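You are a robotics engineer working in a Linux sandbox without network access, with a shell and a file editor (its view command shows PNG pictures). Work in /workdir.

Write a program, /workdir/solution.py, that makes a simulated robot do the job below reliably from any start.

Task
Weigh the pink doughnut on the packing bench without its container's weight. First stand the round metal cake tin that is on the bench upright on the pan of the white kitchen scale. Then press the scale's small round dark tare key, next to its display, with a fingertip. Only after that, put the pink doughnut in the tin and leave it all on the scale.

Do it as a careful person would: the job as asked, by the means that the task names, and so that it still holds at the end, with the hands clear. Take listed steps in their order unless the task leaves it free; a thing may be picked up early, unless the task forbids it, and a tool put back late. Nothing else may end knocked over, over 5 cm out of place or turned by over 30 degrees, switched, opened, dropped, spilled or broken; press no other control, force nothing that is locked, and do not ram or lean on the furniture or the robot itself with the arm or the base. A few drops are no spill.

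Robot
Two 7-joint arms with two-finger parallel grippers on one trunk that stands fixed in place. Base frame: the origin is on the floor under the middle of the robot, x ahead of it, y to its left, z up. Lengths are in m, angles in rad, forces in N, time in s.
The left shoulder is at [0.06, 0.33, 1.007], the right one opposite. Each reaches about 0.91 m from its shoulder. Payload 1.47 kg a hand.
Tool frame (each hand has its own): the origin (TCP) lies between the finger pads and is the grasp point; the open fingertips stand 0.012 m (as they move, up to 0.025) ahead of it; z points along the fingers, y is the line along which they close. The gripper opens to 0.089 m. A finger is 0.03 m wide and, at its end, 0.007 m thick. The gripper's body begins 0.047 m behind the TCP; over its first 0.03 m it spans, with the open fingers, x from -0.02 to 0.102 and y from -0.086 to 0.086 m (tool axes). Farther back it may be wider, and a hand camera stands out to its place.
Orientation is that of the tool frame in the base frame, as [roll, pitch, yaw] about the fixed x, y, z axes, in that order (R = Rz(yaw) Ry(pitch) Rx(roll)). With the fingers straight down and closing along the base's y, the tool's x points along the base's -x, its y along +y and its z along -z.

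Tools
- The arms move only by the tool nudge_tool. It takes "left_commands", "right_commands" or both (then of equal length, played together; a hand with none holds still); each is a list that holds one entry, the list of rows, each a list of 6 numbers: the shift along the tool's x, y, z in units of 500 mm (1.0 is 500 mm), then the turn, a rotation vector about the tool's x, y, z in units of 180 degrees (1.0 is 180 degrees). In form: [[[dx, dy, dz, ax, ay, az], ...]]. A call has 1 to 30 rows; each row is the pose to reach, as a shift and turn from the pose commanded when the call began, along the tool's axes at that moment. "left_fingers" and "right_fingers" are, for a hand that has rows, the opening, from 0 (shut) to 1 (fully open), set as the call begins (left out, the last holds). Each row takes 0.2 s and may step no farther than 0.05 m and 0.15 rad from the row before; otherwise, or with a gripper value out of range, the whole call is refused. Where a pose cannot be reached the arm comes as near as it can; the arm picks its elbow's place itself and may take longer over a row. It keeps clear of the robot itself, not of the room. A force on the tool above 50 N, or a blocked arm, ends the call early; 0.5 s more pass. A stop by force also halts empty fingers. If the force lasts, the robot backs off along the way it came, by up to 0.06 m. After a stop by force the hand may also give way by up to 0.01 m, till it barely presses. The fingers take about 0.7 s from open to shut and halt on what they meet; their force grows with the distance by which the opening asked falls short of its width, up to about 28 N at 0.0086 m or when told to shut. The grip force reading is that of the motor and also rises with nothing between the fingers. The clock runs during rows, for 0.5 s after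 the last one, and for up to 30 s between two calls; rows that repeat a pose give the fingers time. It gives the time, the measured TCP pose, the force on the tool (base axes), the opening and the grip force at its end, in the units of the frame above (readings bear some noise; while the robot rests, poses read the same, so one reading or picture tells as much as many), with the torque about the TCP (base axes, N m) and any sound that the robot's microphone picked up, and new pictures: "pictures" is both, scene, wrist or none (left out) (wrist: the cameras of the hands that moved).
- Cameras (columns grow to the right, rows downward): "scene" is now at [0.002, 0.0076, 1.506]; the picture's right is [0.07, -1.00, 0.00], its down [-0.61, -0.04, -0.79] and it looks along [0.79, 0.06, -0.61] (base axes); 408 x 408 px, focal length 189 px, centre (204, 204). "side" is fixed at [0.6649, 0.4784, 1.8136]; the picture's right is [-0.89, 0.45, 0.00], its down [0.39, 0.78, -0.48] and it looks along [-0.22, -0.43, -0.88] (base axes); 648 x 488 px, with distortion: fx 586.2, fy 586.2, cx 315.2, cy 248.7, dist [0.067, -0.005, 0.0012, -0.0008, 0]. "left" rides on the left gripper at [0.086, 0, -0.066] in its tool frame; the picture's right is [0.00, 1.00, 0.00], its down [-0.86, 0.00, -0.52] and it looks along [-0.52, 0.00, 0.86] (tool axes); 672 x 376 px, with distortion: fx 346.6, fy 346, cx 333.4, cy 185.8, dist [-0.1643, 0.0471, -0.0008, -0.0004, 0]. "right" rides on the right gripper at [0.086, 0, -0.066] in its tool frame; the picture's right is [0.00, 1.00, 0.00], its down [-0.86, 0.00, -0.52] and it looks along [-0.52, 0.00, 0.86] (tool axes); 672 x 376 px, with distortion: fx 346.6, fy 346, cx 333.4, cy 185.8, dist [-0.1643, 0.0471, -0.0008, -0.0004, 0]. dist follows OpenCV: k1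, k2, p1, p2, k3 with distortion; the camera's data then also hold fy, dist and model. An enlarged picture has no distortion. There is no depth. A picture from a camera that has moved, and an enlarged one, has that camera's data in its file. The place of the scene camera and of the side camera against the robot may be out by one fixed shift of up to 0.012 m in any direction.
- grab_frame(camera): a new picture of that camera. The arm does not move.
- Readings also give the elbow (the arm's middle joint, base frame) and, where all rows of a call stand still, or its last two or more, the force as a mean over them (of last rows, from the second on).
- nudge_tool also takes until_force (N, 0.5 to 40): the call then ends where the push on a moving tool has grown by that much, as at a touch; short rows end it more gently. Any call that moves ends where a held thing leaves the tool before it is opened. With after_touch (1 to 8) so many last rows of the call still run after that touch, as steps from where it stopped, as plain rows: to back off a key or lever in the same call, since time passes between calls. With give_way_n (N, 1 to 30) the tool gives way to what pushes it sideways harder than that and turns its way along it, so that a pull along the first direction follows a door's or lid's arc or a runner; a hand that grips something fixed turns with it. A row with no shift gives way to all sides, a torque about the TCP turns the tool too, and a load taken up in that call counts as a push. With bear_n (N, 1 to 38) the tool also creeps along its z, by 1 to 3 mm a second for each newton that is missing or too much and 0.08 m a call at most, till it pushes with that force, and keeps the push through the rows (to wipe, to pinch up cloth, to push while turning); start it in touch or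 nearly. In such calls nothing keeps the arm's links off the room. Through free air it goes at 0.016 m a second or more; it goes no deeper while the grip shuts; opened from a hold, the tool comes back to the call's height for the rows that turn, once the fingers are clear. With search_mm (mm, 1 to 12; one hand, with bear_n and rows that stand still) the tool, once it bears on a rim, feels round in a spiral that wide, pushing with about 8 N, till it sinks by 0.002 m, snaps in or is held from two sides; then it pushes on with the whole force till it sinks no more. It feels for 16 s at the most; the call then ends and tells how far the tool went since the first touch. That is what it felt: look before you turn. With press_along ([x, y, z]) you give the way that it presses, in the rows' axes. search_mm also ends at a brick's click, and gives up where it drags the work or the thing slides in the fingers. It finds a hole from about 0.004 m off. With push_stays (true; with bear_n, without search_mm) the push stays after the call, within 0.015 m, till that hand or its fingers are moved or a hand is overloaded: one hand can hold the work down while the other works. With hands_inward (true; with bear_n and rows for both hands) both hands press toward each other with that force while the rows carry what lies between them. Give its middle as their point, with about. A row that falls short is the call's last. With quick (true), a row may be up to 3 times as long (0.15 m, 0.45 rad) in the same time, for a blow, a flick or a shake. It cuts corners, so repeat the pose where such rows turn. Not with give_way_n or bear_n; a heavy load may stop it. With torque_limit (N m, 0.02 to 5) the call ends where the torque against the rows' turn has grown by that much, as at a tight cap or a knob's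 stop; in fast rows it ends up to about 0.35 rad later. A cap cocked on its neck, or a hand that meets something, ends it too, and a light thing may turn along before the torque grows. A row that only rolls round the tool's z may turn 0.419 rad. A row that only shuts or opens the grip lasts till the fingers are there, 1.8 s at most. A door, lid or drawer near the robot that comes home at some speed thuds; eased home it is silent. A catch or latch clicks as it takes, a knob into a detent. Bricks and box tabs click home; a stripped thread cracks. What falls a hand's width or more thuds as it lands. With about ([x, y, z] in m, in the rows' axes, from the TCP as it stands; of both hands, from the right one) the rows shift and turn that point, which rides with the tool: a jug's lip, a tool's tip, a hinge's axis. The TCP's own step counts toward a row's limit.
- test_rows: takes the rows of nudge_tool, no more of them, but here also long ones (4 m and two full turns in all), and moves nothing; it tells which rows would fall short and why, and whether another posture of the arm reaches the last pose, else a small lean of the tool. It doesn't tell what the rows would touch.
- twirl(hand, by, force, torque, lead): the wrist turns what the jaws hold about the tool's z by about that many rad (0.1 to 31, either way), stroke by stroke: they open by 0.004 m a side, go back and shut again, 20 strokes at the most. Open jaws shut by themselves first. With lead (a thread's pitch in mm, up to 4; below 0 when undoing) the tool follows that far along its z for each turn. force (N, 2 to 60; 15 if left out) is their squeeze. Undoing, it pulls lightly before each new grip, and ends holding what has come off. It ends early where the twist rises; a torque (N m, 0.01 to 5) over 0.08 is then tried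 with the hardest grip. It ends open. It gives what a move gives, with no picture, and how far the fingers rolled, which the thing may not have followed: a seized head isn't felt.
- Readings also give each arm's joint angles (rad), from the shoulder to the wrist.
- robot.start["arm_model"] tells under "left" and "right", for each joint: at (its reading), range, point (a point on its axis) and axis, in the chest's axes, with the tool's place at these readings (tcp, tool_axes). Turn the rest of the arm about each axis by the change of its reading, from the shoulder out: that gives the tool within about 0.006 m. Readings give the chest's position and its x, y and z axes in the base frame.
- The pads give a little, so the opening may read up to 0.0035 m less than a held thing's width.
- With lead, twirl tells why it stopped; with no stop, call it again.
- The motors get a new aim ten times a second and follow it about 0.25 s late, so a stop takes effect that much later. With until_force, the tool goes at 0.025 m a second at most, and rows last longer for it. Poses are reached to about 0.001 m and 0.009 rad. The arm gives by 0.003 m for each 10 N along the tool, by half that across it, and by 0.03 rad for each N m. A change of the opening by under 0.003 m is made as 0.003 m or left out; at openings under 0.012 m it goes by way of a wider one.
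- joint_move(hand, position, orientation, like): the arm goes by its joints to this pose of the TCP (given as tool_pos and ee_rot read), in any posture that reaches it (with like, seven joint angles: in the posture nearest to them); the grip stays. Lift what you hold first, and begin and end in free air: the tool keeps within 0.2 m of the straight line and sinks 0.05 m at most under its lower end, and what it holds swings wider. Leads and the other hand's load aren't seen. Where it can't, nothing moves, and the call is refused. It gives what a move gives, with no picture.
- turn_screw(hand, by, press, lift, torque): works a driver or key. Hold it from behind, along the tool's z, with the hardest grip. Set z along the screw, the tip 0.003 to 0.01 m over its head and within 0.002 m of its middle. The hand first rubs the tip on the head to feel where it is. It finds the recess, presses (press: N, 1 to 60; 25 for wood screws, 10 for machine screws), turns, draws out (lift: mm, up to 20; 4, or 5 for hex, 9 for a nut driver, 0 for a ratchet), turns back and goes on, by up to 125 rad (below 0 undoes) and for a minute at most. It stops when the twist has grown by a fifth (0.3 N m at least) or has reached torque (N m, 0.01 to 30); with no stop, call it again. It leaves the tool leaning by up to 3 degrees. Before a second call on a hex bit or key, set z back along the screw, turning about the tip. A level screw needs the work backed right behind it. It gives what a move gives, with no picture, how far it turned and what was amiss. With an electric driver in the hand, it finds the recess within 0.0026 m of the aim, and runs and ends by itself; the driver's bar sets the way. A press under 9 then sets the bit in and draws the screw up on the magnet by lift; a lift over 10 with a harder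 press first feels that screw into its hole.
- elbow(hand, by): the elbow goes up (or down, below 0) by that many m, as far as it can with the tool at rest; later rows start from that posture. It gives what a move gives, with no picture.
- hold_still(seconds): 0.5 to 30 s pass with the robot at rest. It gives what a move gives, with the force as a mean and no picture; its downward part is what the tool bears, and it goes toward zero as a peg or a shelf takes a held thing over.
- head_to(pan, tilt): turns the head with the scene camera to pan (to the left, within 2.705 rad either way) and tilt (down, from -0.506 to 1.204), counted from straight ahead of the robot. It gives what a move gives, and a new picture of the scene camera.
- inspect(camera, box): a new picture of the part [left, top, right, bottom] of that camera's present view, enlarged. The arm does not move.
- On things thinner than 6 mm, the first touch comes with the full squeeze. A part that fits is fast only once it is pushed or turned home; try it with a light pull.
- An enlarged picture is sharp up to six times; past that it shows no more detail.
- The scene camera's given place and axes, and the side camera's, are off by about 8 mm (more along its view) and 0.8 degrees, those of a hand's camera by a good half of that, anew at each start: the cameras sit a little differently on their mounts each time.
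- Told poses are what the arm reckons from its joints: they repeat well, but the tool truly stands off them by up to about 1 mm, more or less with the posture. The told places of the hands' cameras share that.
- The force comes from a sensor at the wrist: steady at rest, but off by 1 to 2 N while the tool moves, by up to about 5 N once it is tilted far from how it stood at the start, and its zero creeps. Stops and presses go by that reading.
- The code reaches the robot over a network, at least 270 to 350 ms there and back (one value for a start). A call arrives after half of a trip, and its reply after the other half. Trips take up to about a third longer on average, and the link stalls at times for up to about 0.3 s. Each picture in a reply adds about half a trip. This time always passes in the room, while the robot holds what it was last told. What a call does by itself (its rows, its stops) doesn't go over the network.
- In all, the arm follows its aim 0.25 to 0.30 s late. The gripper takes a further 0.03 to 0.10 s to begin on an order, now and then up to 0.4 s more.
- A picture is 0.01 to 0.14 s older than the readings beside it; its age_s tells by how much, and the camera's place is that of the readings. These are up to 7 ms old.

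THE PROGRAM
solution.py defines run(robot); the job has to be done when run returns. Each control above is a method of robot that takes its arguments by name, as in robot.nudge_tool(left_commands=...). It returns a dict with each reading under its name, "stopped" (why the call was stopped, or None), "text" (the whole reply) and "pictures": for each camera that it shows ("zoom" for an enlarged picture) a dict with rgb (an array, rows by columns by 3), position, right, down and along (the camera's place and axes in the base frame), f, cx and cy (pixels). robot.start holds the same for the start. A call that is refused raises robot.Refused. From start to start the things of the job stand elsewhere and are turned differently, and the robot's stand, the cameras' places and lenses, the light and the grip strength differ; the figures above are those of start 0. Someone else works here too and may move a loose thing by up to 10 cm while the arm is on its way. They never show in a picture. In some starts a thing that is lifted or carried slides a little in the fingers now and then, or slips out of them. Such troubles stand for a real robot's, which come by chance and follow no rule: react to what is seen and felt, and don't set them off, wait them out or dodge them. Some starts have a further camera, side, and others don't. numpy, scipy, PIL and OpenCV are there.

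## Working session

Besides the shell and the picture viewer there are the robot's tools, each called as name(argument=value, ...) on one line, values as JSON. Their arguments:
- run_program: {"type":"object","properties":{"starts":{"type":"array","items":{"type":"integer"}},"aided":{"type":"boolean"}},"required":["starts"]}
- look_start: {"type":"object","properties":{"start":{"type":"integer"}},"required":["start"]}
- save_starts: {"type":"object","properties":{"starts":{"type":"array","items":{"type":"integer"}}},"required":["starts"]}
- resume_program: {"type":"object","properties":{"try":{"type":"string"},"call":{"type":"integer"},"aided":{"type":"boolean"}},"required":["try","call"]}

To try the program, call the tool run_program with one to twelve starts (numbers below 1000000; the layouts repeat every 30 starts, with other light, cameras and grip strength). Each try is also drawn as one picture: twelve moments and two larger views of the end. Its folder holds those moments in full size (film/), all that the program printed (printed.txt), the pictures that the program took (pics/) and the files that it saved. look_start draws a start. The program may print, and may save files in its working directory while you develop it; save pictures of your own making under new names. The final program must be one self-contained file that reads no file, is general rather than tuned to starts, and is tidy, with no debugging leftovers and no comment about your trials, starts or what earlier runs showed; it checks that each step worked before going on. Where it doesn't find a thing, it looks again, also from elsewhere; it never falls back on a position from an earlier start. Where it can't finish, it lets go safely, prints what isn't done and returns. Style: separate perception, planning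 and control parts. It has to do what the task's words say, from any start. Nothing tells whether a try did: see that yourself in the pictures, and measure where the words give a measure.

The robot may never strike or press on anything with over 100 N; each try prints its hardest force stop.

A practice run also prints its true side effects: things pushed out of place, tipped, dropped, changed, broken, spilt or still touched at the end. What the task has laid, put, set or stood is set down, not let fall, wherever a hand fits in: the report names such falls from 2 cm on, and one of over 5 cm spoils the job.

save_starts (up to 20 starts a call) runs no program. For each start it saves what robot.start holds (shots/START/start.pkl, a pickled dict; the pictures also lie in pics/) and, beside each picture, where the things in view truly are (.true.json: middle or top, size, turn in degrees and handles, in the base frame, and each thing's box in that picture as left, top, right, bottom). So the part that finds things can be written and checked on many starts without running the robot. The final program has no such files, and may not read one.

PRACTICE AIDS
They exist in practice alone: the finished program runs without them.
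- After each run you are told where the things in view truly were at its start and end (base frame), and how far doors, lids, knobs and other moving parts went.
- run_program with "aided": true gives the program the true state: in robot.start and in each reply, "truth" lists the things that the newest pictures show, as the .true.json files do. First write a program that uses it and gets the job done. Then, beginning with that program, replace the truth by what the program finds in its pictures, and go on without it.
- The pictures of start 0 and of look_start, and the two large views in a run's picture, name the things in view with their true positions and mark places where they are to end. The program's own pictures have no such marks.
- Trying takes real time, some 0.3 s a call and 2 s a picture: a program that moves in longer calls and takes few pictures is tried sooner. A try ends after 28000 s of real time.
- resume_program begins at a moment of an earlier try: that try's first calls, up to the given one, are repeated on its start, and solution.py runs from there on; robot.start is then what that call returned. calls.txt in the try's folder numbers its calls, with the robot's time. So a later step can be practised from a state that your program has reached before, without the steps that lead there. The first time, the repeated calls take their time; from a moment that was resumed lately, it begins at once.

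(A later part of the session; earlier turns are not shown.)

View /workdir/start0/pics/000_scene.png

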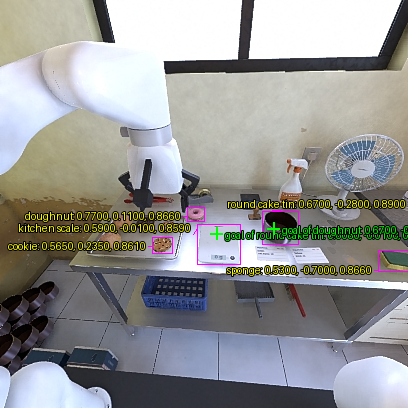

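```bash
cd /workdir && ls runs/012_start42 runs/011_start12 | head -150; cat runs/012_start42/printed.txt | cut -c1-220; cat dev/tile.py
```

```text
runs/011_start12:
01_survey_left.pkl
01_survey_left.png
02_survey_right.pkl
02_survey_right.png
03_scene.pkl
03_scene.png
04_scale.pkl
04_scale.png
05_tinst0.pkl
05_tinst0.png
06_tinst1.pkl
06_tinst1.png
07_tinst2.pkl
07_tinst2.png
08_tinhover.pkl
08_tinhover.png
09_tinhover.pkl
09_tinhover.png
10_tinup.pkl
10_tinup.png
11_tinover.pkl
11_tinover.png
12_scale.pkl
12_scale.png
13_key1.pkl
13_key1.png
14_key2.pkl
14_key2.png
15_scale_d.pkl
15_scale_d.png
16_dnst0.pkl
16_dnst0.png
17_dnst1.pkl
17_dnst1.png
18_dnst2.pkl
18_dnst2.png
19_dnhover.pkl
19_dnhover.png
20_dngrip.pkl
20_dngrip.png
21_dnup.pkl
21_dnup.png
22_dnover.pkl
22_dnover.png
23_dnin.pkl
23_dnin.png
24_scale_d.pkl
24_scale_d.png
calls.txt
film
film.png
pics
printed.txt
scenezoom1.pkl
scenezoom1.png
scenezoom2.pkl
scenezoom2.png
solution.py

runs/012_start42:
01_survey_left.pkl
01_survey_left.png
02_survey_right.pkl
02_survey_right.png
03_scene.pkl
03_scene.png
04_scale.pkl
04_scale.png
05_tinst0.pkl
05_tinst0.png
06_tinst1.pkl
06_tinst1.png
07_tinst2.pkl
07_tinst2.png
08_tinhover.pkl
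08_tinhover.png
09_tinup.pkl
09_tinup.png
10_tinover.pkl
10_tinover.png
11_scale.pkl
11_scale.png
12_key1.pkl
12_key1.png
13_key2.pkl
13_key2.png
14_scale_d.pkl
14_scale_d.png
15_dnst0.pkl
15_dnst0.png
16_dnst1.pkl
16_dnst1.png
17_dnst2.pkl
17_dnst2.png
18_dnhover.pkl
18_dnhover.png
19_dngrip.pkl
19_dngrip.png
20_dnup.pkl
20_dnup.png
21_dnover.pkl
21_dnover.png
22_dnin.pkl
22_dnin.png
23_scale_d.pkl
23_scale_d.png
calls.txt
film
film.png
pics
printed.txt
scenezoom1.pkl
scenezoom1.png
scenezoom2.pkl
scenezoom2.png
solution.py
   J survey_left [-0.627, -0.496, -0.134, 1.981, -2.286, -1.227, 1.908] [-0.0199, 0.2809, 1.2901]
## survey_left 10.7 round cake tin ((0.276, -0.742, 0.89), 0, -45.0, None)
## survey_left 10.7 doughnut ((0.622, -0.537, 0.866), None, None, 0.883)
## survey_left 10.7 kitchen scale ((0.41, -0.495, 0.859), 0, -135.0, None)
   J survey_right [-0.627, -0.492, -0.138, 1.979, -2.281, -1.229, 1.904] [-0.0191, -0.282, 1.2899]
   J scale [-1.264, -0.534, 0.424, 2.112, -2.674, -1.042, 2.628] [0.048, -0.2211, 1.2839]
   J tinst2 [-2.098, -0.405, 0.789, 1.721, -2.615, -1.23, 2.658] [0.133, -0.2781, 1.291]
   J tinhover [-1.756, 0.077, 0.489, 1.885, -3.049, -0.696, 2.89] [0.072, -0.4019, 1.296]
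   J tinup [-1.686, 0.089, 0.419, 1.941, -3.054, -0.623, 2.899] [0.0732, -0.4058, 1.2951]
## tinup 32.1 round cake tin ((0.276, -0.745, 0.936), 1, -47.0, None)
   J tinover [-1.41, -0.143, 0.602, 2.182, -2.728, -0.635, 2.524] [0.09, -0.3259, 1.3028]
## tinover 36.3 round cake tin ((0.425, -0.51, 0.936), 1, -11.0, None)
   J scale [-1.347, -0.555, 0.469, 2.115, -2.627, -1.061, 2.583] [0.0581, -0.213, 1.281]
## scale 45.0 round cake tin ((0.424, -0.511, 0.908), 0, -11.0, None)
## heard click
   J key2 [-1.475, -1.038, 0.51, 2.716, -2.4, -0.949, 2.539] [0.064, -0.0989, 1.1949]
   J scale_d [-1.581, -0.644, 0.56, 2.147, -2.468, -1.134, 2.412] [0.0891, -0.1899, 1.2679]
   J dnst2 [-2.707, -0.592, 1.888, 1.566, -2.255, -0.942, 2.498] [0.241, -0.301, 1.2409]
   J dnhover [-2.859, -0.705, 2.077, 1.595, -2.1, -0.792, 2.372] [0.2739, -0.316, 1.2142]
## tilts 0.55 0
## touch [ 1.47873550e-05  2.20887932e-04 -2.09971519e-03]
   J dngrip [-2.875, -0.742, 2.119, 1.688, -1.969, -0.707, 2.236] [0.2819, -0.316, 1.2048]
## dngrip 73.5 doughnut ((0.622, -0.537, 0.867), None, None, 0.884)
   J dnup [-2.831, -0.728, 1.918, 1.4, -2.143, -1.009, 2.505] [0.274, -0.3131, 1.2141]
## dnup 75.7 doughnut ((0.622, -0.537, 0.988), None, None, 1.007)
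   J dnover [-2.695, -0.642, 1.723, 1.635, -2.501, -1.424, 2.564] [0.246, -0.298, 1.2369]
## dnover 78.3 doughnut ((0.421, -0.509, 0.99), None, None, 1.02)
   J dnin [-2.717, -0.688, 1.826, 1.808, -2.435, -1.227, 2.503] [0.26, -0.2961, 1.2251]
## dnin 81.4 doughnut ((0.421, -0.51, 0.905), None, None, 0.935)
## rel [-3.  0. 13.]
   J scale_d [-1.66, -0.677, 0.59, 2.152, -2.417, -1.169, 2.358] [0.102, -0.1831, 1.2631]
## scale_d 89.8 doughnut ((0.417, -0.508, 0.889), None, None, 0.905)
import cv2, sys, numpy as np
out=sys.argv[1]; cols=int(sys.argv[2]); ims=[cv2.imread(f) for f in sys.argv[3:]]
H=max(i.shape[0] for i in ims); W=max(i.shape[1] for i in ims)
ims=[cv2.copyMakeBorder(i,0,H-i.shape[0],0,W-i.shape[1],0) for i in ims]
for i,f in zip(ims,sys.argv[3:]): cv2.putText(i,'/'.join(f.split('/')[-3:]).replace('runs/','').replace('pics/','')[:-4],(4,14),0,0.45,(0,255,255),1)
while len(ims)%cols: ims.append(np.zeros_like(ims[0]))
cv2.imwrite(out,np.vstack([np.hstack(ims[i:i+cols]) for i in range(0,len(ims),cols)]))
```

```bash
cd /workdir && python dev/tile.py dev/t.png 3 runs/012_start42/0[1-9]*.png runs/012_start42/1[0-2]*.png && python -c "
from PIL import Image; print(Image.open('dev/t.png').size)"
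```

```text
(2016, 1632)
```

View /workdir/dev/t.png

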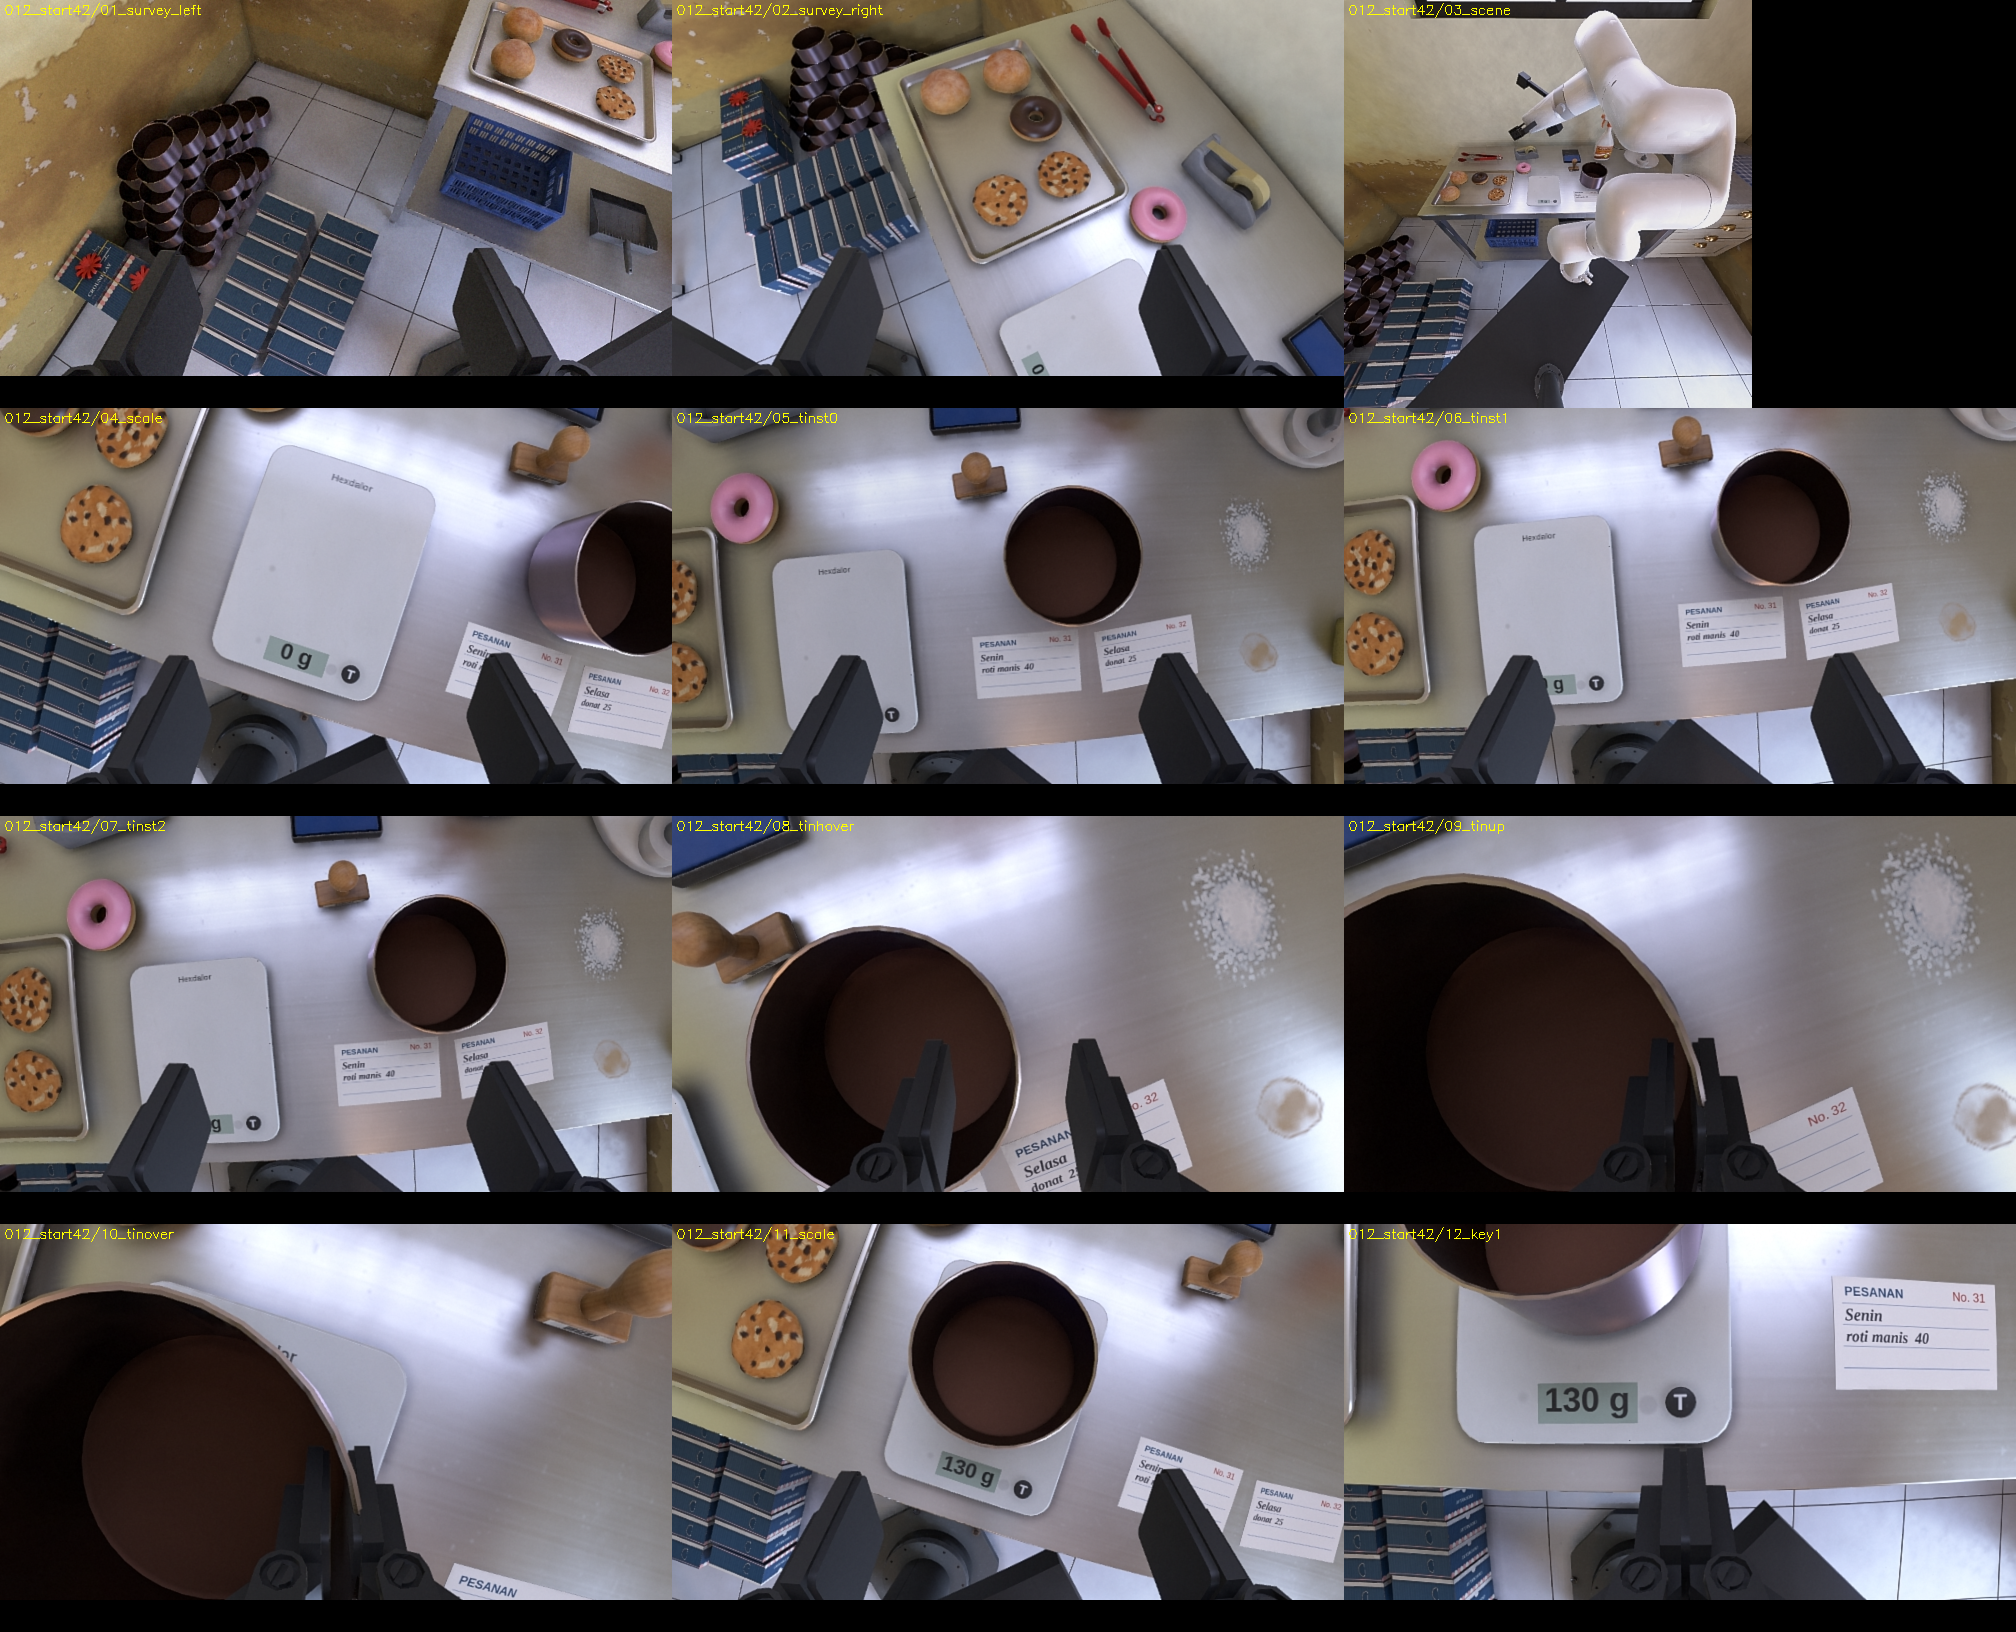

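```bash
cd /workdir && python dev/tile.py dev/t2.png 3 runs/012_start42/1[3-9]*.png runs/012_start42/2[0-3]*.png runs/012_start42/scenezoom1.png; cat dev/k1.py; python -c "
import pickle
s=pickle.load(open('shots/0/start.pkl','rb')); print(s.keys()); print(s['arm_model']['left']); print({k:v for k,v in s['pictures']['left'].items() if k!='rgb'})"
```

```text
import sys; sys.path.insert(0,'dev')
from kin import *; from lib0 import *
np.set_printoptions(precision=2,suppress=True,linewidth=150)
st=pickle.load(open('shots/0/start.pkl','rb')); C={h:Chain(st,h) for h in('left','right')}
P,Q,pts,_=C['left'].fk([-0.093, 0.6, 0.457, 1.639, -0.518, 0.438, 0.339]); print(P,Rot.from_matrix(Q).as_euler('xyz'),pts[3])
nom=np.array([0,0,0,1.5,0,0.8,0.])
def show(n,h,p,R):
    q,e=C[h].ik(np.array(p),R,nom,nom,300); pts=C[h].fk(q)[2]; print(n,h,q,'e %.4f'%e,'elbow',pts[3],'wrist',pts[5],'slack %.3f'%slack(h,p,R))
for x,z,t,hd in((.38,1.24,1.0,-.35),(.4,1.22,.9,-.35),(.45,1.22,.9,-.2),(.48,1.22,.9,0),(.45,1.25,.8,-.2),(.45,1.25,.7,-.2),(.42,1.25,.54,-.2),(.5,1.25,.9,-.2)):
    show(f'rest {x} {z} {t} {hd}','left',[x,.36,z],tool_R(hd,t))
for dx,dy in((0,0),(0,.05),(0.1,-.1)):
    o=np.array([dx,dy,0]); dn=o+[.77,.11,.875]; pan=o+[.608,-.01,.868]; tin=o+[.67,-.28,.92]; key=o+[.504,-.065,.9]
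    for t in(.55,.7,.9,1.0): show(f'dn {t}','left',dn,tool_R(head('left',dn),t))
    for t in(0,.3,.4): show(f'in {t}','left',pan+[0,0,.05],tool_R(head('left',pan),t)); show(f'over {t}','left',pan+[0,0,.13],tool_R(head('left',pan),t))
    show('tin','right',tin,tool_R(head('right',tin),.5)); show('key','right',key,tool_R(head('right',key),.54))
    show('look','right',*lookpose('right',pan,.33))
dict_keys(['stopped', 'text', 'time_s', 'left_tool_pos', 'left_ee_rot', 'left_contact_force', 'left_torque', 'left_gripper_width', 'left_finger_force', 'left_joint angles', 'left_elbow', 'right_tool_pos', 'right_ee_rot', 'right_contact_force', 'right_torque', 'right_gripper_width', 'right_finger_force', 'right_joint angles', 'right_elbow', 'chest position', 'chest axes', 'head pan, tilt', 'pictures', 'arm_model'])
{'at': [1.12539, -0.244, -0.42481, 1.50011, -0.1042, 1.86366, -2.45934], 'range': [[-3.05433, 3.05433], [-2.02458, 2.05949], [-3.05433, 3.05433], [-0.05236, 3.15905], [-3.05433, 3.05433], [-1.65806, 3.10669], [-3.05433, 3.05433]], 'point': [[0.06, 0.33, 0.0], [0.06, 0.33, 0.0], [0.0295, 0.3939, 0.2843], [0.069, 0.3613, 0.2959], [0.3115, 0.1749, 0.4684], [0.3115, 0.1749, 0.4684], [0.3705, 0.1271, 0.3713]], 'axis': [[0.0, 0.0, -1.0], [0.9024, 0.4309, 0.0], [0.1041, -0.2181, -0.9704], [0.65, 0.7534, -0.0996], [-0.7436, 0.6034, -0.2881], [0.6301, 0.7765, 0.0], [0.0005, -0.0004, 1.0]], 'slides': [False, False, False, False, False, False, False], 'tcp': [0.3704, 0.1271, 0.2215], 'tool_axes': [[-1.0, -0.0006, 0.0005], [-0.0006, 1.0, 0.0004], [-0.0005, 0.0004, -1.0]]}
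{'position': array([0.2831, 0.1268, 1.2943]), 'right': array([-1.2e-03,  1.0e+00,  6.0e-04]), 'down': array([8.559e-01, 7.000e-04, 5.173e-01]), 'along': array([ 0.5173,  0.0011, -0.8559]), 'f': 346.6, 'cx': 333.4, 'cy': 185.8, 'fy': 346.0, 'dist': array([-0.1643,  0.0471, -0.0008, -0.0004,  0.    ]), 'model': 'radial', 'age_s': 0.027}
```

View /workdir/dev/t2.png

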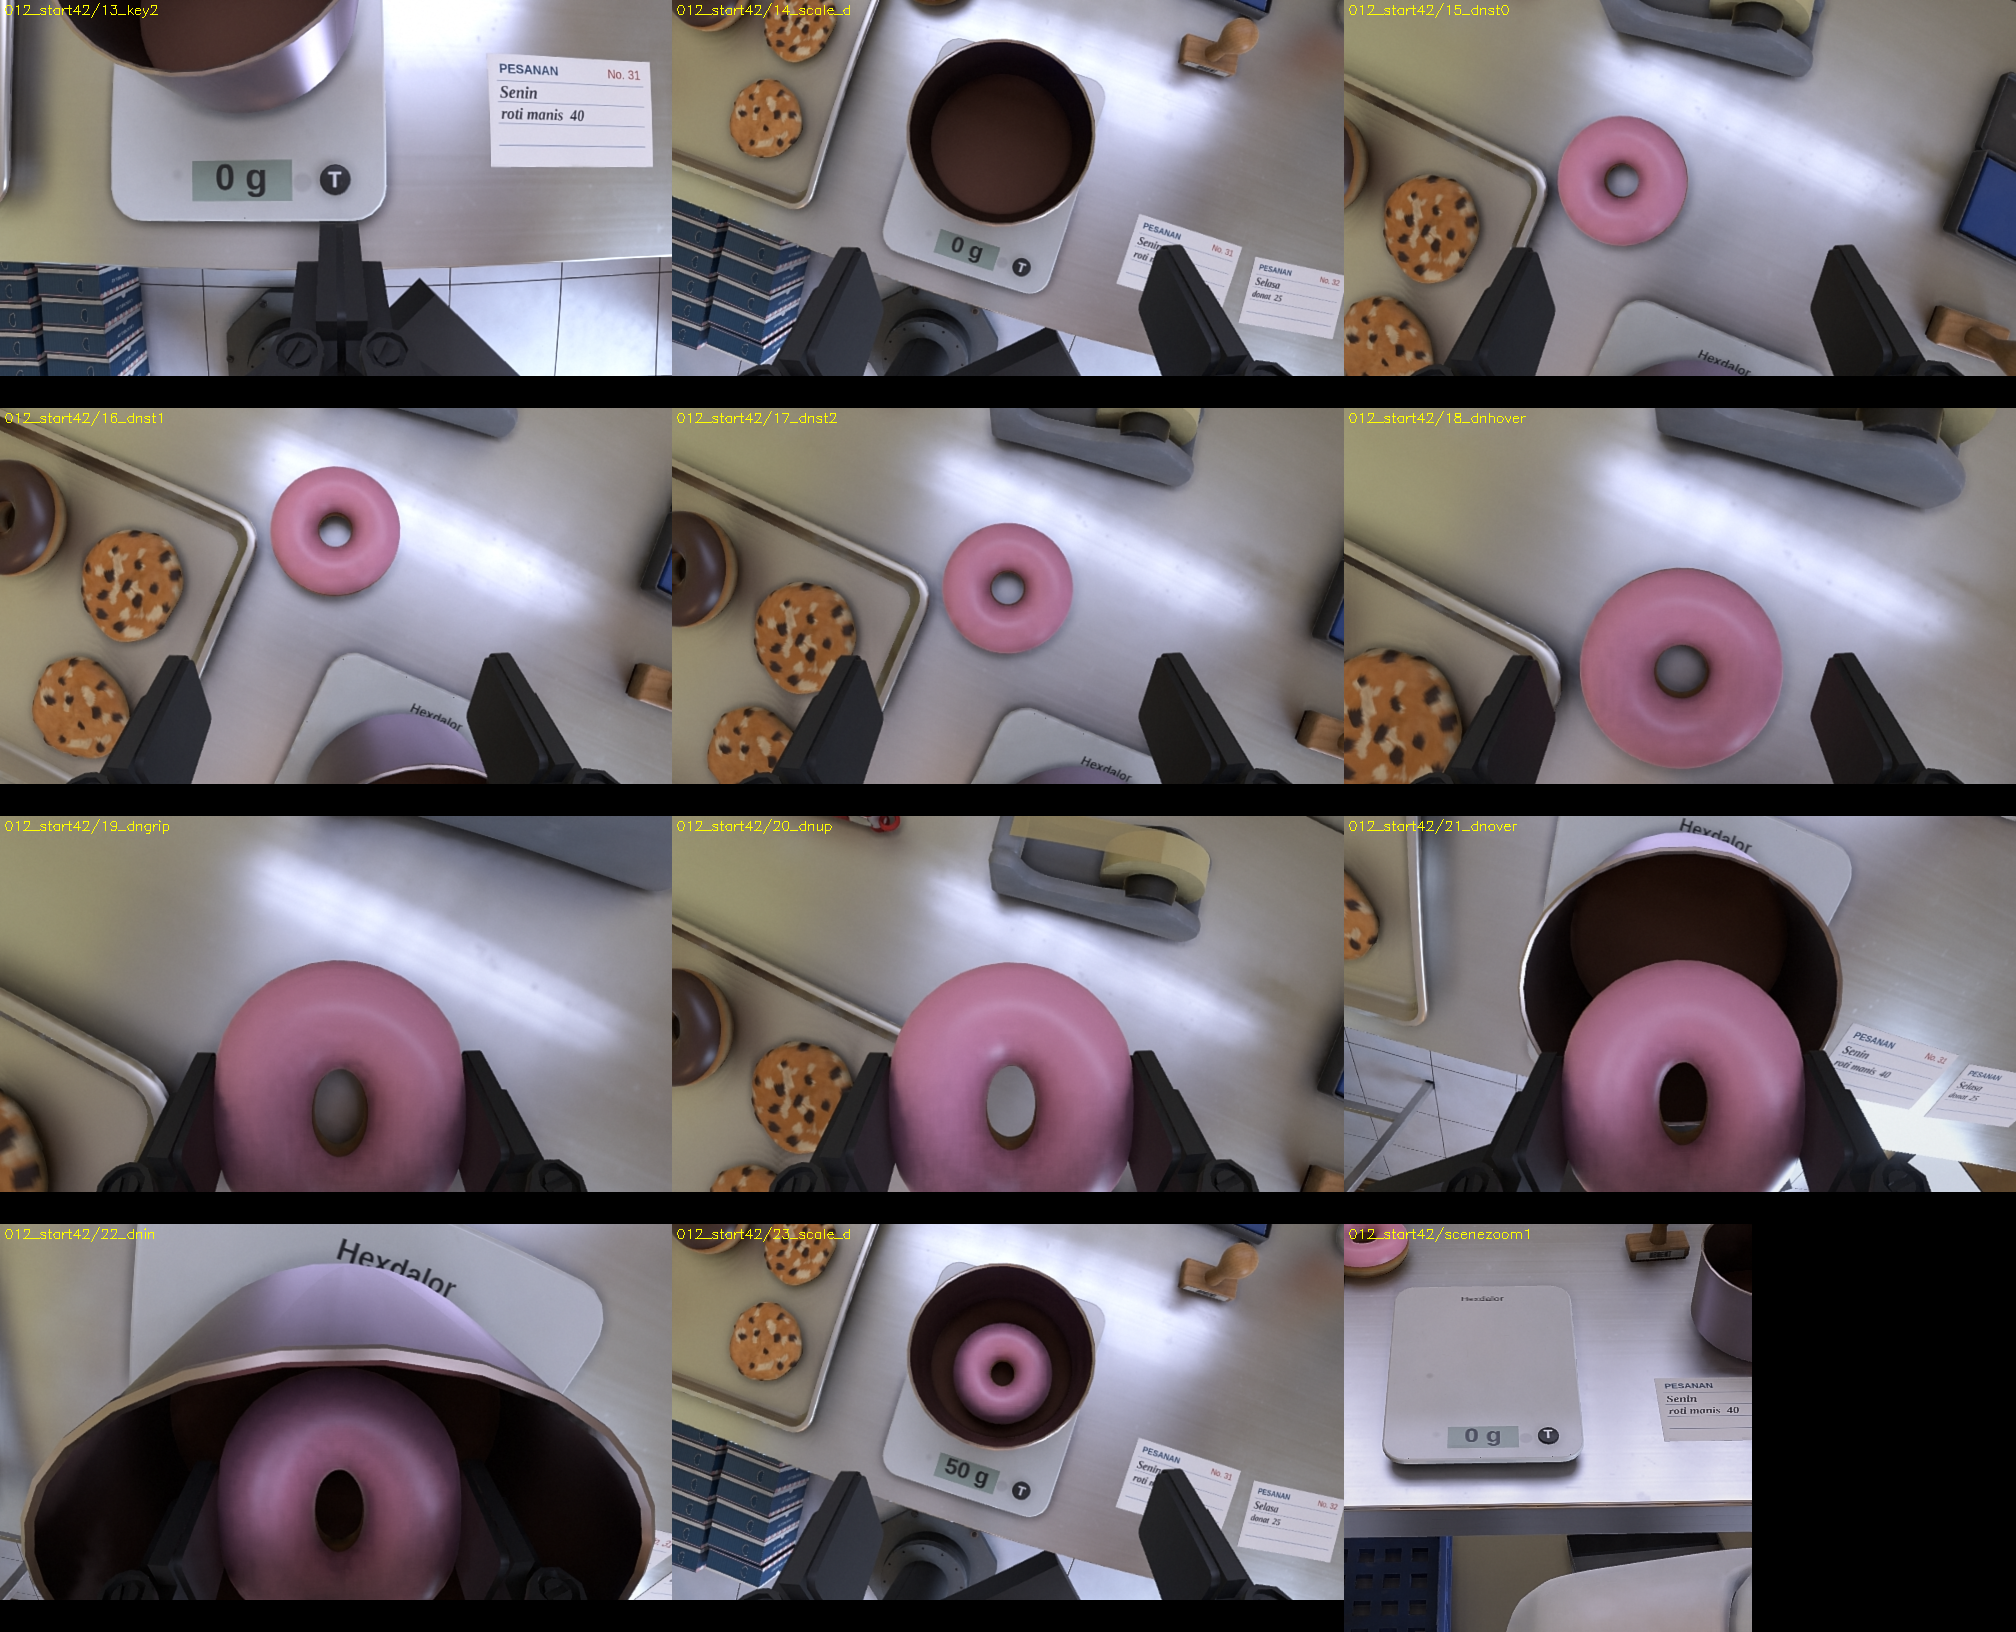

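```bash
cd /workdir && python -c "
import pickle, numpy as np
np.set_printoptions(precision=2,suppress=True,linewidth=200)
for i in range(30):
    s=pickle.load(open(f'shots/{i}/start.pkl','rb'))
    print(i,*[f'{np.array(s[h+\"_tool_pos\"])} {np.array(s[h+\"_ee_rot\"])} {np.array(s[h+\"_joint angles\"])}' for h in('left','right')],np.array(s['head pan, tilt']))
"; python dev/k1.py
```

```text
0 [0.37 0.13 1.23] [3.14 0.   3.14] [ 1.13 -0.24 -0.42  1.5  -0.1   1.86 -2.46] [ 0.31 -0.64  1.15] [-3.14  0.    3.14] [-0.67 -0.23 -0.19  1.74 -0.04  1.62  2.28] [0.07 0.66]
1 [0.31 0.07 1.25] [-3.14  0.    3.14] [ 0.69 -0.22  0.09  1.45  0.02  1.91 -2.36] [ 0.28 -0.66  1.2 ] [ 3.14  0.   -3.14] [-0.67 -0.17 -0.27  1.55 -0.04  1.76  2.2 ] [0.   0.98]
2 [0.39 0.01 1.17] [-3.14  0.   -3.14] [ 0.68  0.02  0.1   1.41 -0.    1.71 -2.37] [ 0.33 -0.33  1.14] [-3.14  0.   -3.14] [ 1.27 -0.97 -0.58  2.06 -0.51  1.92 -2.42] [-0.12  0.58]
3 [0.37 0.13 1.15] [-3.14  0.   -3.14] [ 0.97 -0.36 -0.3   1.84 -0.1   1.64 -2.47] [ 0.31 -0.64  1.15] [ 3.14 -0.   -3.14] [-0.74 -0.22 -0.14  1.73 -0.03  1.63  2.27] [-0.01  0.84]
4 [0.37 0.13 1.23] [-3.14  0.    3.14] [ 1.11 -0.25 -0.41  1.5  -0.1   1.87 -2.46] [ 0.35 -0.17  1.23] [3.14 0.   3.14] [ 1.14 -0.4  -0.43  1.61 -0.17  1.89 -2.46] [0.11 0.76]
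5 [0.32 0.01 1.24] [3.14 0.   3.14] [ 0.74 -0.04  0.14  1.29  0.01  1.9  -2.25] [ 0.42 -0.29  1.17] [-3.14  0.    3.14] [ 1.58 -0.74 -0.84  1.75 -0.56  1.89 -2.44] [-0.11  0.56]
6 [0.38 0.08 1.18] [ 3.14  0.   -3.14] [ 0.62 -0.17  0.03  1.6   0.01  1.71 -2.49] [ 0.31 -0.64  1.18] [3.14 0.   3.14] [-0.69 -0.2  -0.16  1.65 -0.03  1.69  2.29] [-0.01  0.8 ]
7 [0.39 0.06 1.22] [-3.14  0.   -3.14] [ 0.58 -0.07  0.09  1.38  0.01  1.82 -2.46] [ 0.32 -0.23  1.15] [3.14 0.   3.14] [ 1.18 -0.74 -0.45  2.06 -0.3   1.76 -2.37] [-0.1   0.66]
8 [0.32 0.02 1.15] [-3.14  0.    3.14] [ 0.77 -0.23  0.08  1.77  0.02  1.6  -2.29] [ 0.36 -0.35  1.18] [-3.14  0.    3.14] [-1.05 -0.68  0.56  1.88  0.35  1.85  2.64] [-0.13  0.8 ]
9 [0.38 0.1  1.16] [-3.14  0.    3.14] [ 0.88 -0.26 -0.21  1.76 -0.05  1.64 -2.47] [ 0.32 -0.23  1.2 ] [-3.14  0.    3.14] [ 1.19 -0.65 -0.43  1.83 -0.27  1.9  -2.4 ] [0.08 0.89]
10 [0.32 0.04 1.18] [-3.14  0.   -3.14] [ 0.75 -0.25  0.07  1.7   0.02  1.7  -2.32] [ 0.31 -0.24  1.2 ] [-3.14  0.    3.14] [ 1.18 -0.69 -0.42  1.86 -0.28  1.92 -2.39] [0.05 0.61]
11 [0.37 0.14 1.2 ] [ 3.14  0.   -3.14] [ 1.16 -0.33 -0.44  1.65 -0.14  1.8  -2.44] [ 0.36 -0.15  1.24] [3.14 0.   3.14] [ 1.13 -0.29 -0.43  1.52 -0.13  1.89 -2.46] [0.09 0.86]
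12 [ 0.32 -0.04  1.2 ] [-3.14  0.   -3.14] [ 0.89  0.01  0.07  1.35  0.    1.78 -2.18] [ 0.07 -0.73  1.17] [-3.14  0.   -3.14] [-1.49 -0.21 -0.05  1.68 -0.01  1.67  1.6 ] [-0.74  0.71]
13 [0.39 0.05 1.2 ] [-3.14  0.   -3.14] [ 0.63 -0.06  0.07  1.44  0.    1.77 -2.44] [ 0.34 -0.32  1.17] [ 3.14  0.   -3.14] [ 1.21 -0.85 -0.57  1.97 -0.45  1.91 -2.49] [-0.16  0.57]
14 [0.39 0.06 1.15] [-3.14  0.   -3.14] [ 0.65 -0.16  0.03  1.7   0.01  1.6  -2.46] [ 0.41 -0.3   1.17] [-3.14  0.   -3.14] [ 1.54 -0.78 -0.8   1.76 -0.57  1.92 -2.45] [-0.03  0.64]
15 [0.38 0.09 1.18] [-3.14  0.   -3.14] [ 0.63 -0.18  0.01  1.62  0.    1.7  -2.49] [ 0.31 -0.24  1.2 ] [-3.14  0.    3.14] [ 1.18 -0.7  -0.42  1.87 -0.28  1.91 -2.39] [-0.08  0.93]
16 [0.37 0.12 1.25] [-3.14  0.   -3.14] [ 0.76 -0.17 -0.14  1.39 -0.03  1.92 -2.53] [ 0.33 -0.62  1.15] [-3.14 -0.   -3.14] [-0.46 -0.24 -0.3   1.75 -0.07  1.62  2.38] [0.02 0.69]
17 [0.38 0.08 1.14] [-3.14  0.   -3.14] [ 0.63 -0.2   0.03  1.75  0.01  1.59 -2.48] [ 0.29 -0.66  1.18] [-3.14  0.   -3.14] [-0.79 -0.2  -0.13  1.65 -0.03  1.69  2.22] [-0.1   0.83]
18 [0.31 0.08 1.24] [3.14 0.   3.14] [ 0.66 -0.25  0.1   1.48  0.02  1.91 -2.39] [ 0.31 -0.64  1.16] [3.14 0.   3.14] [-0.33 -0.25 -0.47  1.73 -0.11  1.64  2.35] [0.02 0.81]
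19 [0.32 0.06 1.24] [-3.14  0.    3.14] [ 0.51 -0.18  0.26  1.41  0.05  1.91 -2.37] [ 0.26 -0.68  1.19] [ 3.14  0.   -3.14] [-0.94 -0.17 -0.1   1.57 -0.02  1.75  2.1 ] [-0.01  0.96]
20 [0.36 0.15 1.16] [ 3.14  0.   -3.14] [ 0.96 -0.39 -0.31  1.86 -0.12  1.66 -2.47] [ 0.34 -0.62  1.2 ] [-3.14  0.   -3.14] [-0.59 -0.18 -0.19  1.56 -0.03  1.75  2.36] [0.16 0.81]
21 [0.37 0.13 1.25] [ 3.14  0.   -3.14] [ 0.87 -0.2  -0.24  1.42 -0.05  1.92 -2.52] [ 0.33 -0.62  1.17] [3.14 0.   3.14] [-0.6  -0.21 -0.19  1.67 -0.04  1.68  2.36] [0.01 0.83]
22 [0.31 0.1  1.25] [3.14 0.   3.14] [ 0.68 -0.29  0.05  1.51  0.02  1.92 -2.4 ] [ 0.32 -0.23  1.21] [3.14 0.   3.14] [ 1.22 -0.64 -0.45  1.8  -0.28  1.91 -2.39] [-0.06  0.76]
23 [0.37 0.13 1.2 ] [-3.14  0.   -3.14] [ 0.91 -0.29 -0.26  1.66 -0.07  1.76 -2.49] [ 0.32 -0.22  1.2 ] [-3.14  0.    3.14] [ 1.22 -0.63 -0.45  1.82 -0.28  1.89 -2.38] [0.05 0.9 ]
24 [0.32 0.06 1.25] [3.14 0.   3.14] [ 0.72 -0.17  0.08  1.38  0.01  1.92 -2.33] [ 0.32 -0.22  1.2 ] [ 3.14 -0.   -3.14] [ 1.17 -0.64 -0.43  1.85 -0.26  1.88 -2.41] [0.04 0.72]
25 [0.39 0.06 1.17] [-3.14  0.    3.14] [ 0.6  -0.12  0.08  1.58  0.01  1.69 -2.46] [ 0.33 -0.21  1.23] [ 3.14  0.   -3.14] [ 1.22 -0.53 -0.45  1.67 -0.24  1.95 -2.42] [-0.    0.89]
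26 [0.36 0.15 1.2 ] [-3.14 -0.   -3.14] [ 1.14 -0.35 -0.43  1.67 -0.14  1.8  -2.44] [ 0.33 -0.62  1.16] [ 3.14  0.   -3.14] [-0.67 -0.22 -0.12  1.72 -0.03  1.64  2.34] [0.13 0.59]
27 [0.38 0.09 1.15] [ 3.14  0.   -3.14] [ 0.77 -0.23 -0.11  1.75 -0.02  1.62 -2.48] [ 0.32 -0.22  1.22] [3.14 0.   3.14] [ 1.22 -0.62 -0.45  1.77 -0.27  1.93 -2.39] [0.   0.61]
28 [0.38 0.11 1.22] [-3.14  0.   -3.14] [ 0.82 -0.19 -0.17  1.51 -0.04  1.82 -2.5 ] [ 0.31 -0.64  1.21] [ 3.14  0.   -3.14] [-0.9  -0.15  0.02  1.49  0.    1.8   2.26] [0.02 0.7 ]
29 [0.38 0.11 1.14] [ 3.14  0.   -3.14] [ 0.79 -0.29 -0.15  1.83 -0.04  1.6  -2.49] [ 0.34 -0.19  1.21] [ 3.14  0.   -3.14] [ 1.22 -0.53 -0.47  1.74 -0.24  1.87 -2.4 ] [0.   0.87]
[0.74 0.12 0.92] [ 3.14 -0.55 -0.3 ] [0.27 0.33 1.22]
rest 0.38 1.24 1.0 -0.35 left [ 0.16 -1.15 -0.29  2.49  0.14  0.85 -0.48] e 0.0000 elbow [-0.18  0.38  1.17] wrist [0.14 0.41 1.32] slack 0.320
rest 0.4 1.22 0.9 -0.35 left [ 0.16 -1.04 -0.28  2.45  0.13  0.88 -0.49] e 0.0000 elbow [-0.16  0.38  1.2 ] wrist [0.17 0.41 1.32] slack 0.309
rest 0.45 1.22 0.9 -0.2 left [ 0.12 -0.87 -0.21  2.42  0.1   0.72 -0.34] e 0.0000 elbow [-0.13  0.36  1.23] wrist [0.21 0.38 1.32] slack 0.300
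rest 0.48 1.22 0.9 0 left [-0.   -0.77 -0.07  2.39  0.02  0.62 -0.08] e 0.0000 elbow [-0.11  0.33  1.25] wrist [0.24 0.35 1.31] slack 0.292
rest 0.45 1.25 0.8 -0.2 left [ 0.09 -0.78 -0.18  2.22  0.1   0.92 -0.32] e 0.0000 elbow [-0.11  0.35  1.25] wrist [0.22 0.38 1.37] slack 0.248
rest 0.45 1.25 0.7 -0.2 left [ 0.08 -0.71 -0.17  2.12  0.09  1.05 -0.3 ] e 0.0000 elbow [-0.09  0.35  1.26] wrist [0.24 0.38 1.39] slack 0.223
rest 0.42 1.25 0.54 -0.2 left [ 0.05 -0.68 -0.14  2.    0.06  1.29 -0.28] e 0.0000 elbow [-0.08  0.35  1.27] wrist [0.23 0.38 1.42] slack 0.196
rest 0.5 1.25 0.9 -0.2 left [ 0.14 -0.67 -0.21  2.22  0.15  0.71 -0.36] e 0.0000 elbow [-0.08  0.36  1.27] wrist [0.26 0.38 1.35] slack 0.250
dn 0.55 left [ 0.26  0.71  0.05  1.52 -0.08  0.36  0.05] e 0.0000 elbow [0.28 0.27 1.19] wrist [0.59 0.17 1.05] slack 0.098
dn 0.7 left [ 0.28  0.69  0.02  1.65 -0.07  0.1   0.05] e 0.0000 elbow [0.28 0.27 1.2 ] wrist [0.56 0.18 1.01] slack 0.123
dn 0.9 left [ 0.3   0.72  0.    1.77  0.01 -0.24 -0.01] e 0.0000 elbow [0.28 0.26 1.19] wrist [0.54 0.18 0.97] slack 0.145
dn 1.0 left [ 0.29  0.75  0.03  1.79  0.03 -0.41 -0.04] e 0.0000 elbow [0.29 0.26 1.18] wrist [0.53 0.18 0.94] slack 0.150
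in 0 left [ 0.45  0.66  0.15  1.26 -0.1   1.23  0.05] e 0.0000 elbow [0.26 0.23 1.21] wrist [0.55 0.03 1.16] slack 0.059
over 0 left [ 0.47  0.66  0.14  1.03 -0.09  1.46  0.04] e 0.0000 elbow [0.25 0.22 1.21] wrist [0.55 0.03 1.24] slack 0.032
in 0.3 left [ 0.39  0.44  0.2   1.71 -0.13  0.7   0.08] e 0.0000 elbow [0.21 0.26 1.25] wrist [0.49 0.07 1.13] slack 0.134
over 0.3 left [ 0.37  0.37  0.22  1.58 -0.1   0.9   0.06] e 0.0000 elbow [0.2  0.26 1.26] wrist [0.49 0.07 1.21] slack 0.109
in 0.4 left [ 0.38  0.39  0.2   1.83 -0.14  0.53  0.09] e 0.0000 elbow [0.2  0.26 1.26] wrist [0.47 0.08 1.12] slack 0.158
over 0.4 left [ 0.35  0.3   0.23  1.71 -0.1   0.73  0.07] e 0.0000 elbow [0.18 0.27 1.27] wrist [0.47 0.08 1.2 ] slack 0.134
tin right [ 0.05  0.25  0.03  2.07 -0.02  0.32  0.02] e 0.0000 elbow [ 0.18 -0.32  1.28] wrist [ 0.49 -0.3   1.1 ] slack 0.212
key right [ 0.27  0.02  0.27  2.48 -0.02  0.11  0.01] e 0.0000 elbow [ 0.11 -0.3   1.3 ] wrist [ 0.34 -0.16  1.07] slack 0.317
look right [ 0.26  0.01  0.27  1.87 -0.    0.72  0.  ] e 0.0000 elbow [ 0.11 -0.3   1.3 ] wrist [ 0.41 -0.13  1.27] slack 0.167
dn 0.55 left [ 0.2   0.67  0.04  1.59 -0.06  0.33  0.04] e 0.0000 elbow [0.28 0.28 1.2 ] wrist [0.58 0.21 1.05] slack 0.111
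dn 0.7 left [ 0.22  0.65  0.01  1.72 -0.05  0.07  0.04] e 0.0000 elbow [0.27 0.28 1.21] wrist [0.56 0.21 1.01] slack 0.136
dn 0.9 left [ 0.23  0.68  0.01  1.83  0.02 -0.27 -0.02] e 0.0000 elbow [0.28 0.28 1.2 ] wrist [0.54 0.21 0.97] slack 0.158
dn 1.0 left [ 0.22  0.72  0.02  1.86  0.03 -0.44 -0.04] e 0.0000 elbow [0.29 0.28 1.19] wrist [0.53 0.22 0.94] slack 0.164
in 0 left [ 0.37  0.56  0.16  1.42 -0.09  1.17  0.05] e 0.0000 elbow [0.24 0.25 1.23] wrist [0.54 0.08 1.16] slack 0.082
over 0 left [ 0.38  0.53  0.16  1.23 -0.08  1.38  0.04] e 0.0000 elbow [0.24 0.25 1.23] wrist [0.54 0.08 1.24] slack 0.055
in 0.3 left [ 0.32  0.35  0.19  1.83 -0.1   0.66  0.07] e 0.0000 elbow [0.2  0.27 1.26] wrist [0.48 0.11 1.13] slack 0.158
over 0.3 left [ 0.3   0.28  0.21  1.7  -0.08  0.87  0.05] e 0.0000 elbow [0.18 0.28 1.27] wrist [0.48 0.11 1.21] slack 0.132
in 0.4 left [ 0.31  0.31  0.19  1.94 -0.11  0.49  0.08] e 0.0000 elbow [0.19 0.28 1.27] wrist [0.46 0.12 1.12] slack 0.182
over 0.4 left [ 0.28  0.22  0.22  1.83 -0.07  0.7   0.05] e 0.0000 elbow [0.17 0.29 1.28] wrist [0.46 0.12 1.2 ] slack 0.157
tin right [ 0.1   0.27  0.06  2.05 -0.04  0.33  0.03] e 0.0000 elbow [ 0.19 -0.31  1.28] wrist [ 0.49 -0.26  1.1 ] slack 0.206
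key right [ 0.33  0.1   0.28  2.38 -0.12  0.13  0.09] e 0.0000 elbow [ 0.13 -0.29  1.29] wrist [ 0.35 -0.13  1.07] slack 0.291
look right [ 0.32  0.1   0.29  1.77 -0.05  0.74  0.03] e 0.0000 elbow [ 0.13 -0.29  1.29] wrist [ 0.42 -0.09  1.27] slack 0.145
dn 0.55 left [ 0.37  1.36  0.02  0.36 -0.02  0.85  0.  ] e 0.0314 elbow [0.34 0.22 1.02] wrist [0.66 0.09 1.04] slack -0.029
dn 0.7 left [ 0.37  1.32  0.02  0.51 -0.02  0.61  0.01] e 0.0055 elbow [0.34 0.22 1.03] wrist [0.66 0.09 1.01] slack -0.005
dn 0.9 left [ 0.36  1.2   0.02  0.87 -0.05  0.17  0.03] e 0.0000 elbow [0.33 0.23 1.06] wrist [0.65 0.1  0.97] slack 0.017
dn 1.0 left [ 0.37  1.2   0.01  0.94 -0.04 -0.    0.03] e 0.0000 elbow [0.33 0.22 1.06] wrist [0.64 0.1  0.94] slack 0.024
in 0 left [ 0.6   1.27  0.02  0.22 -0.02  1.61  0.  ] e 0.0679 elbow [0.3  0.16 1.04] wrist [ 0.58 -0.02  1.15] slack -0.076
over 0 left [ 0.59  0.97  0.02  0.59 -0.02  1.53  0.01] e 0.0863 elbow [0.28 0.18 1.13] wrist [ 0.57 -0.01  1.21] slack -0.097
in 0.3 left [ 0.6   1.2   0.    0.4  -0.    1.24  0.  ] e 0.0007 elbow [0.3  0.17 1.06] wrist [ 0.59 -0.03  1.13] slack -0.001
over 0.3 left [ 0.59  1.14  0.04  0.31 -0.04  1.39  0.01] e 0.0211 elbow [0.3  0.17 1.08] wrist [ 0.57 -0.02  1.2 ] slack -0.021
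in 0.4 left [ 0.55  0.94  0.1   0.93 -0.1   0.88  0.04] e 0.0000 elbow [0.29 0.19 1.14] wrist [ 0.57 -0.01  1.12] slack 0.022
over 0.4 left [ 0.57  0.98  0.07  0.61 -0.07  1.15  0.02] e 0.0000 elbow [0.29 0.18 1.13] wrist [ 0.57 -0.02  1.2 ] slack 0.004
tin right [-0.05  0.56 -0.02  1.61  0.02  0.48 -0.01] e 0.0000 elbow [ 0.26 -0.34  1.23] wrist [ 0.59 -0.37  1.1 ] slack 0.114
key right [ 0.17  0.16  0.12  2.29 -0.08  0.15  0.06] e 0.0000 elbow [ 0.16 -0.31  1.29] wrist [ 0.42 -0.22  1.07] slack 0.267
look right [ 0.19  0.18  0.15  1.67 -0.04  0.76  0.03] e 0.0000 elbow [ 0.16 -0.3   1.29] wrist [ 0.49 -0.19  1.27] slack 0.125
```

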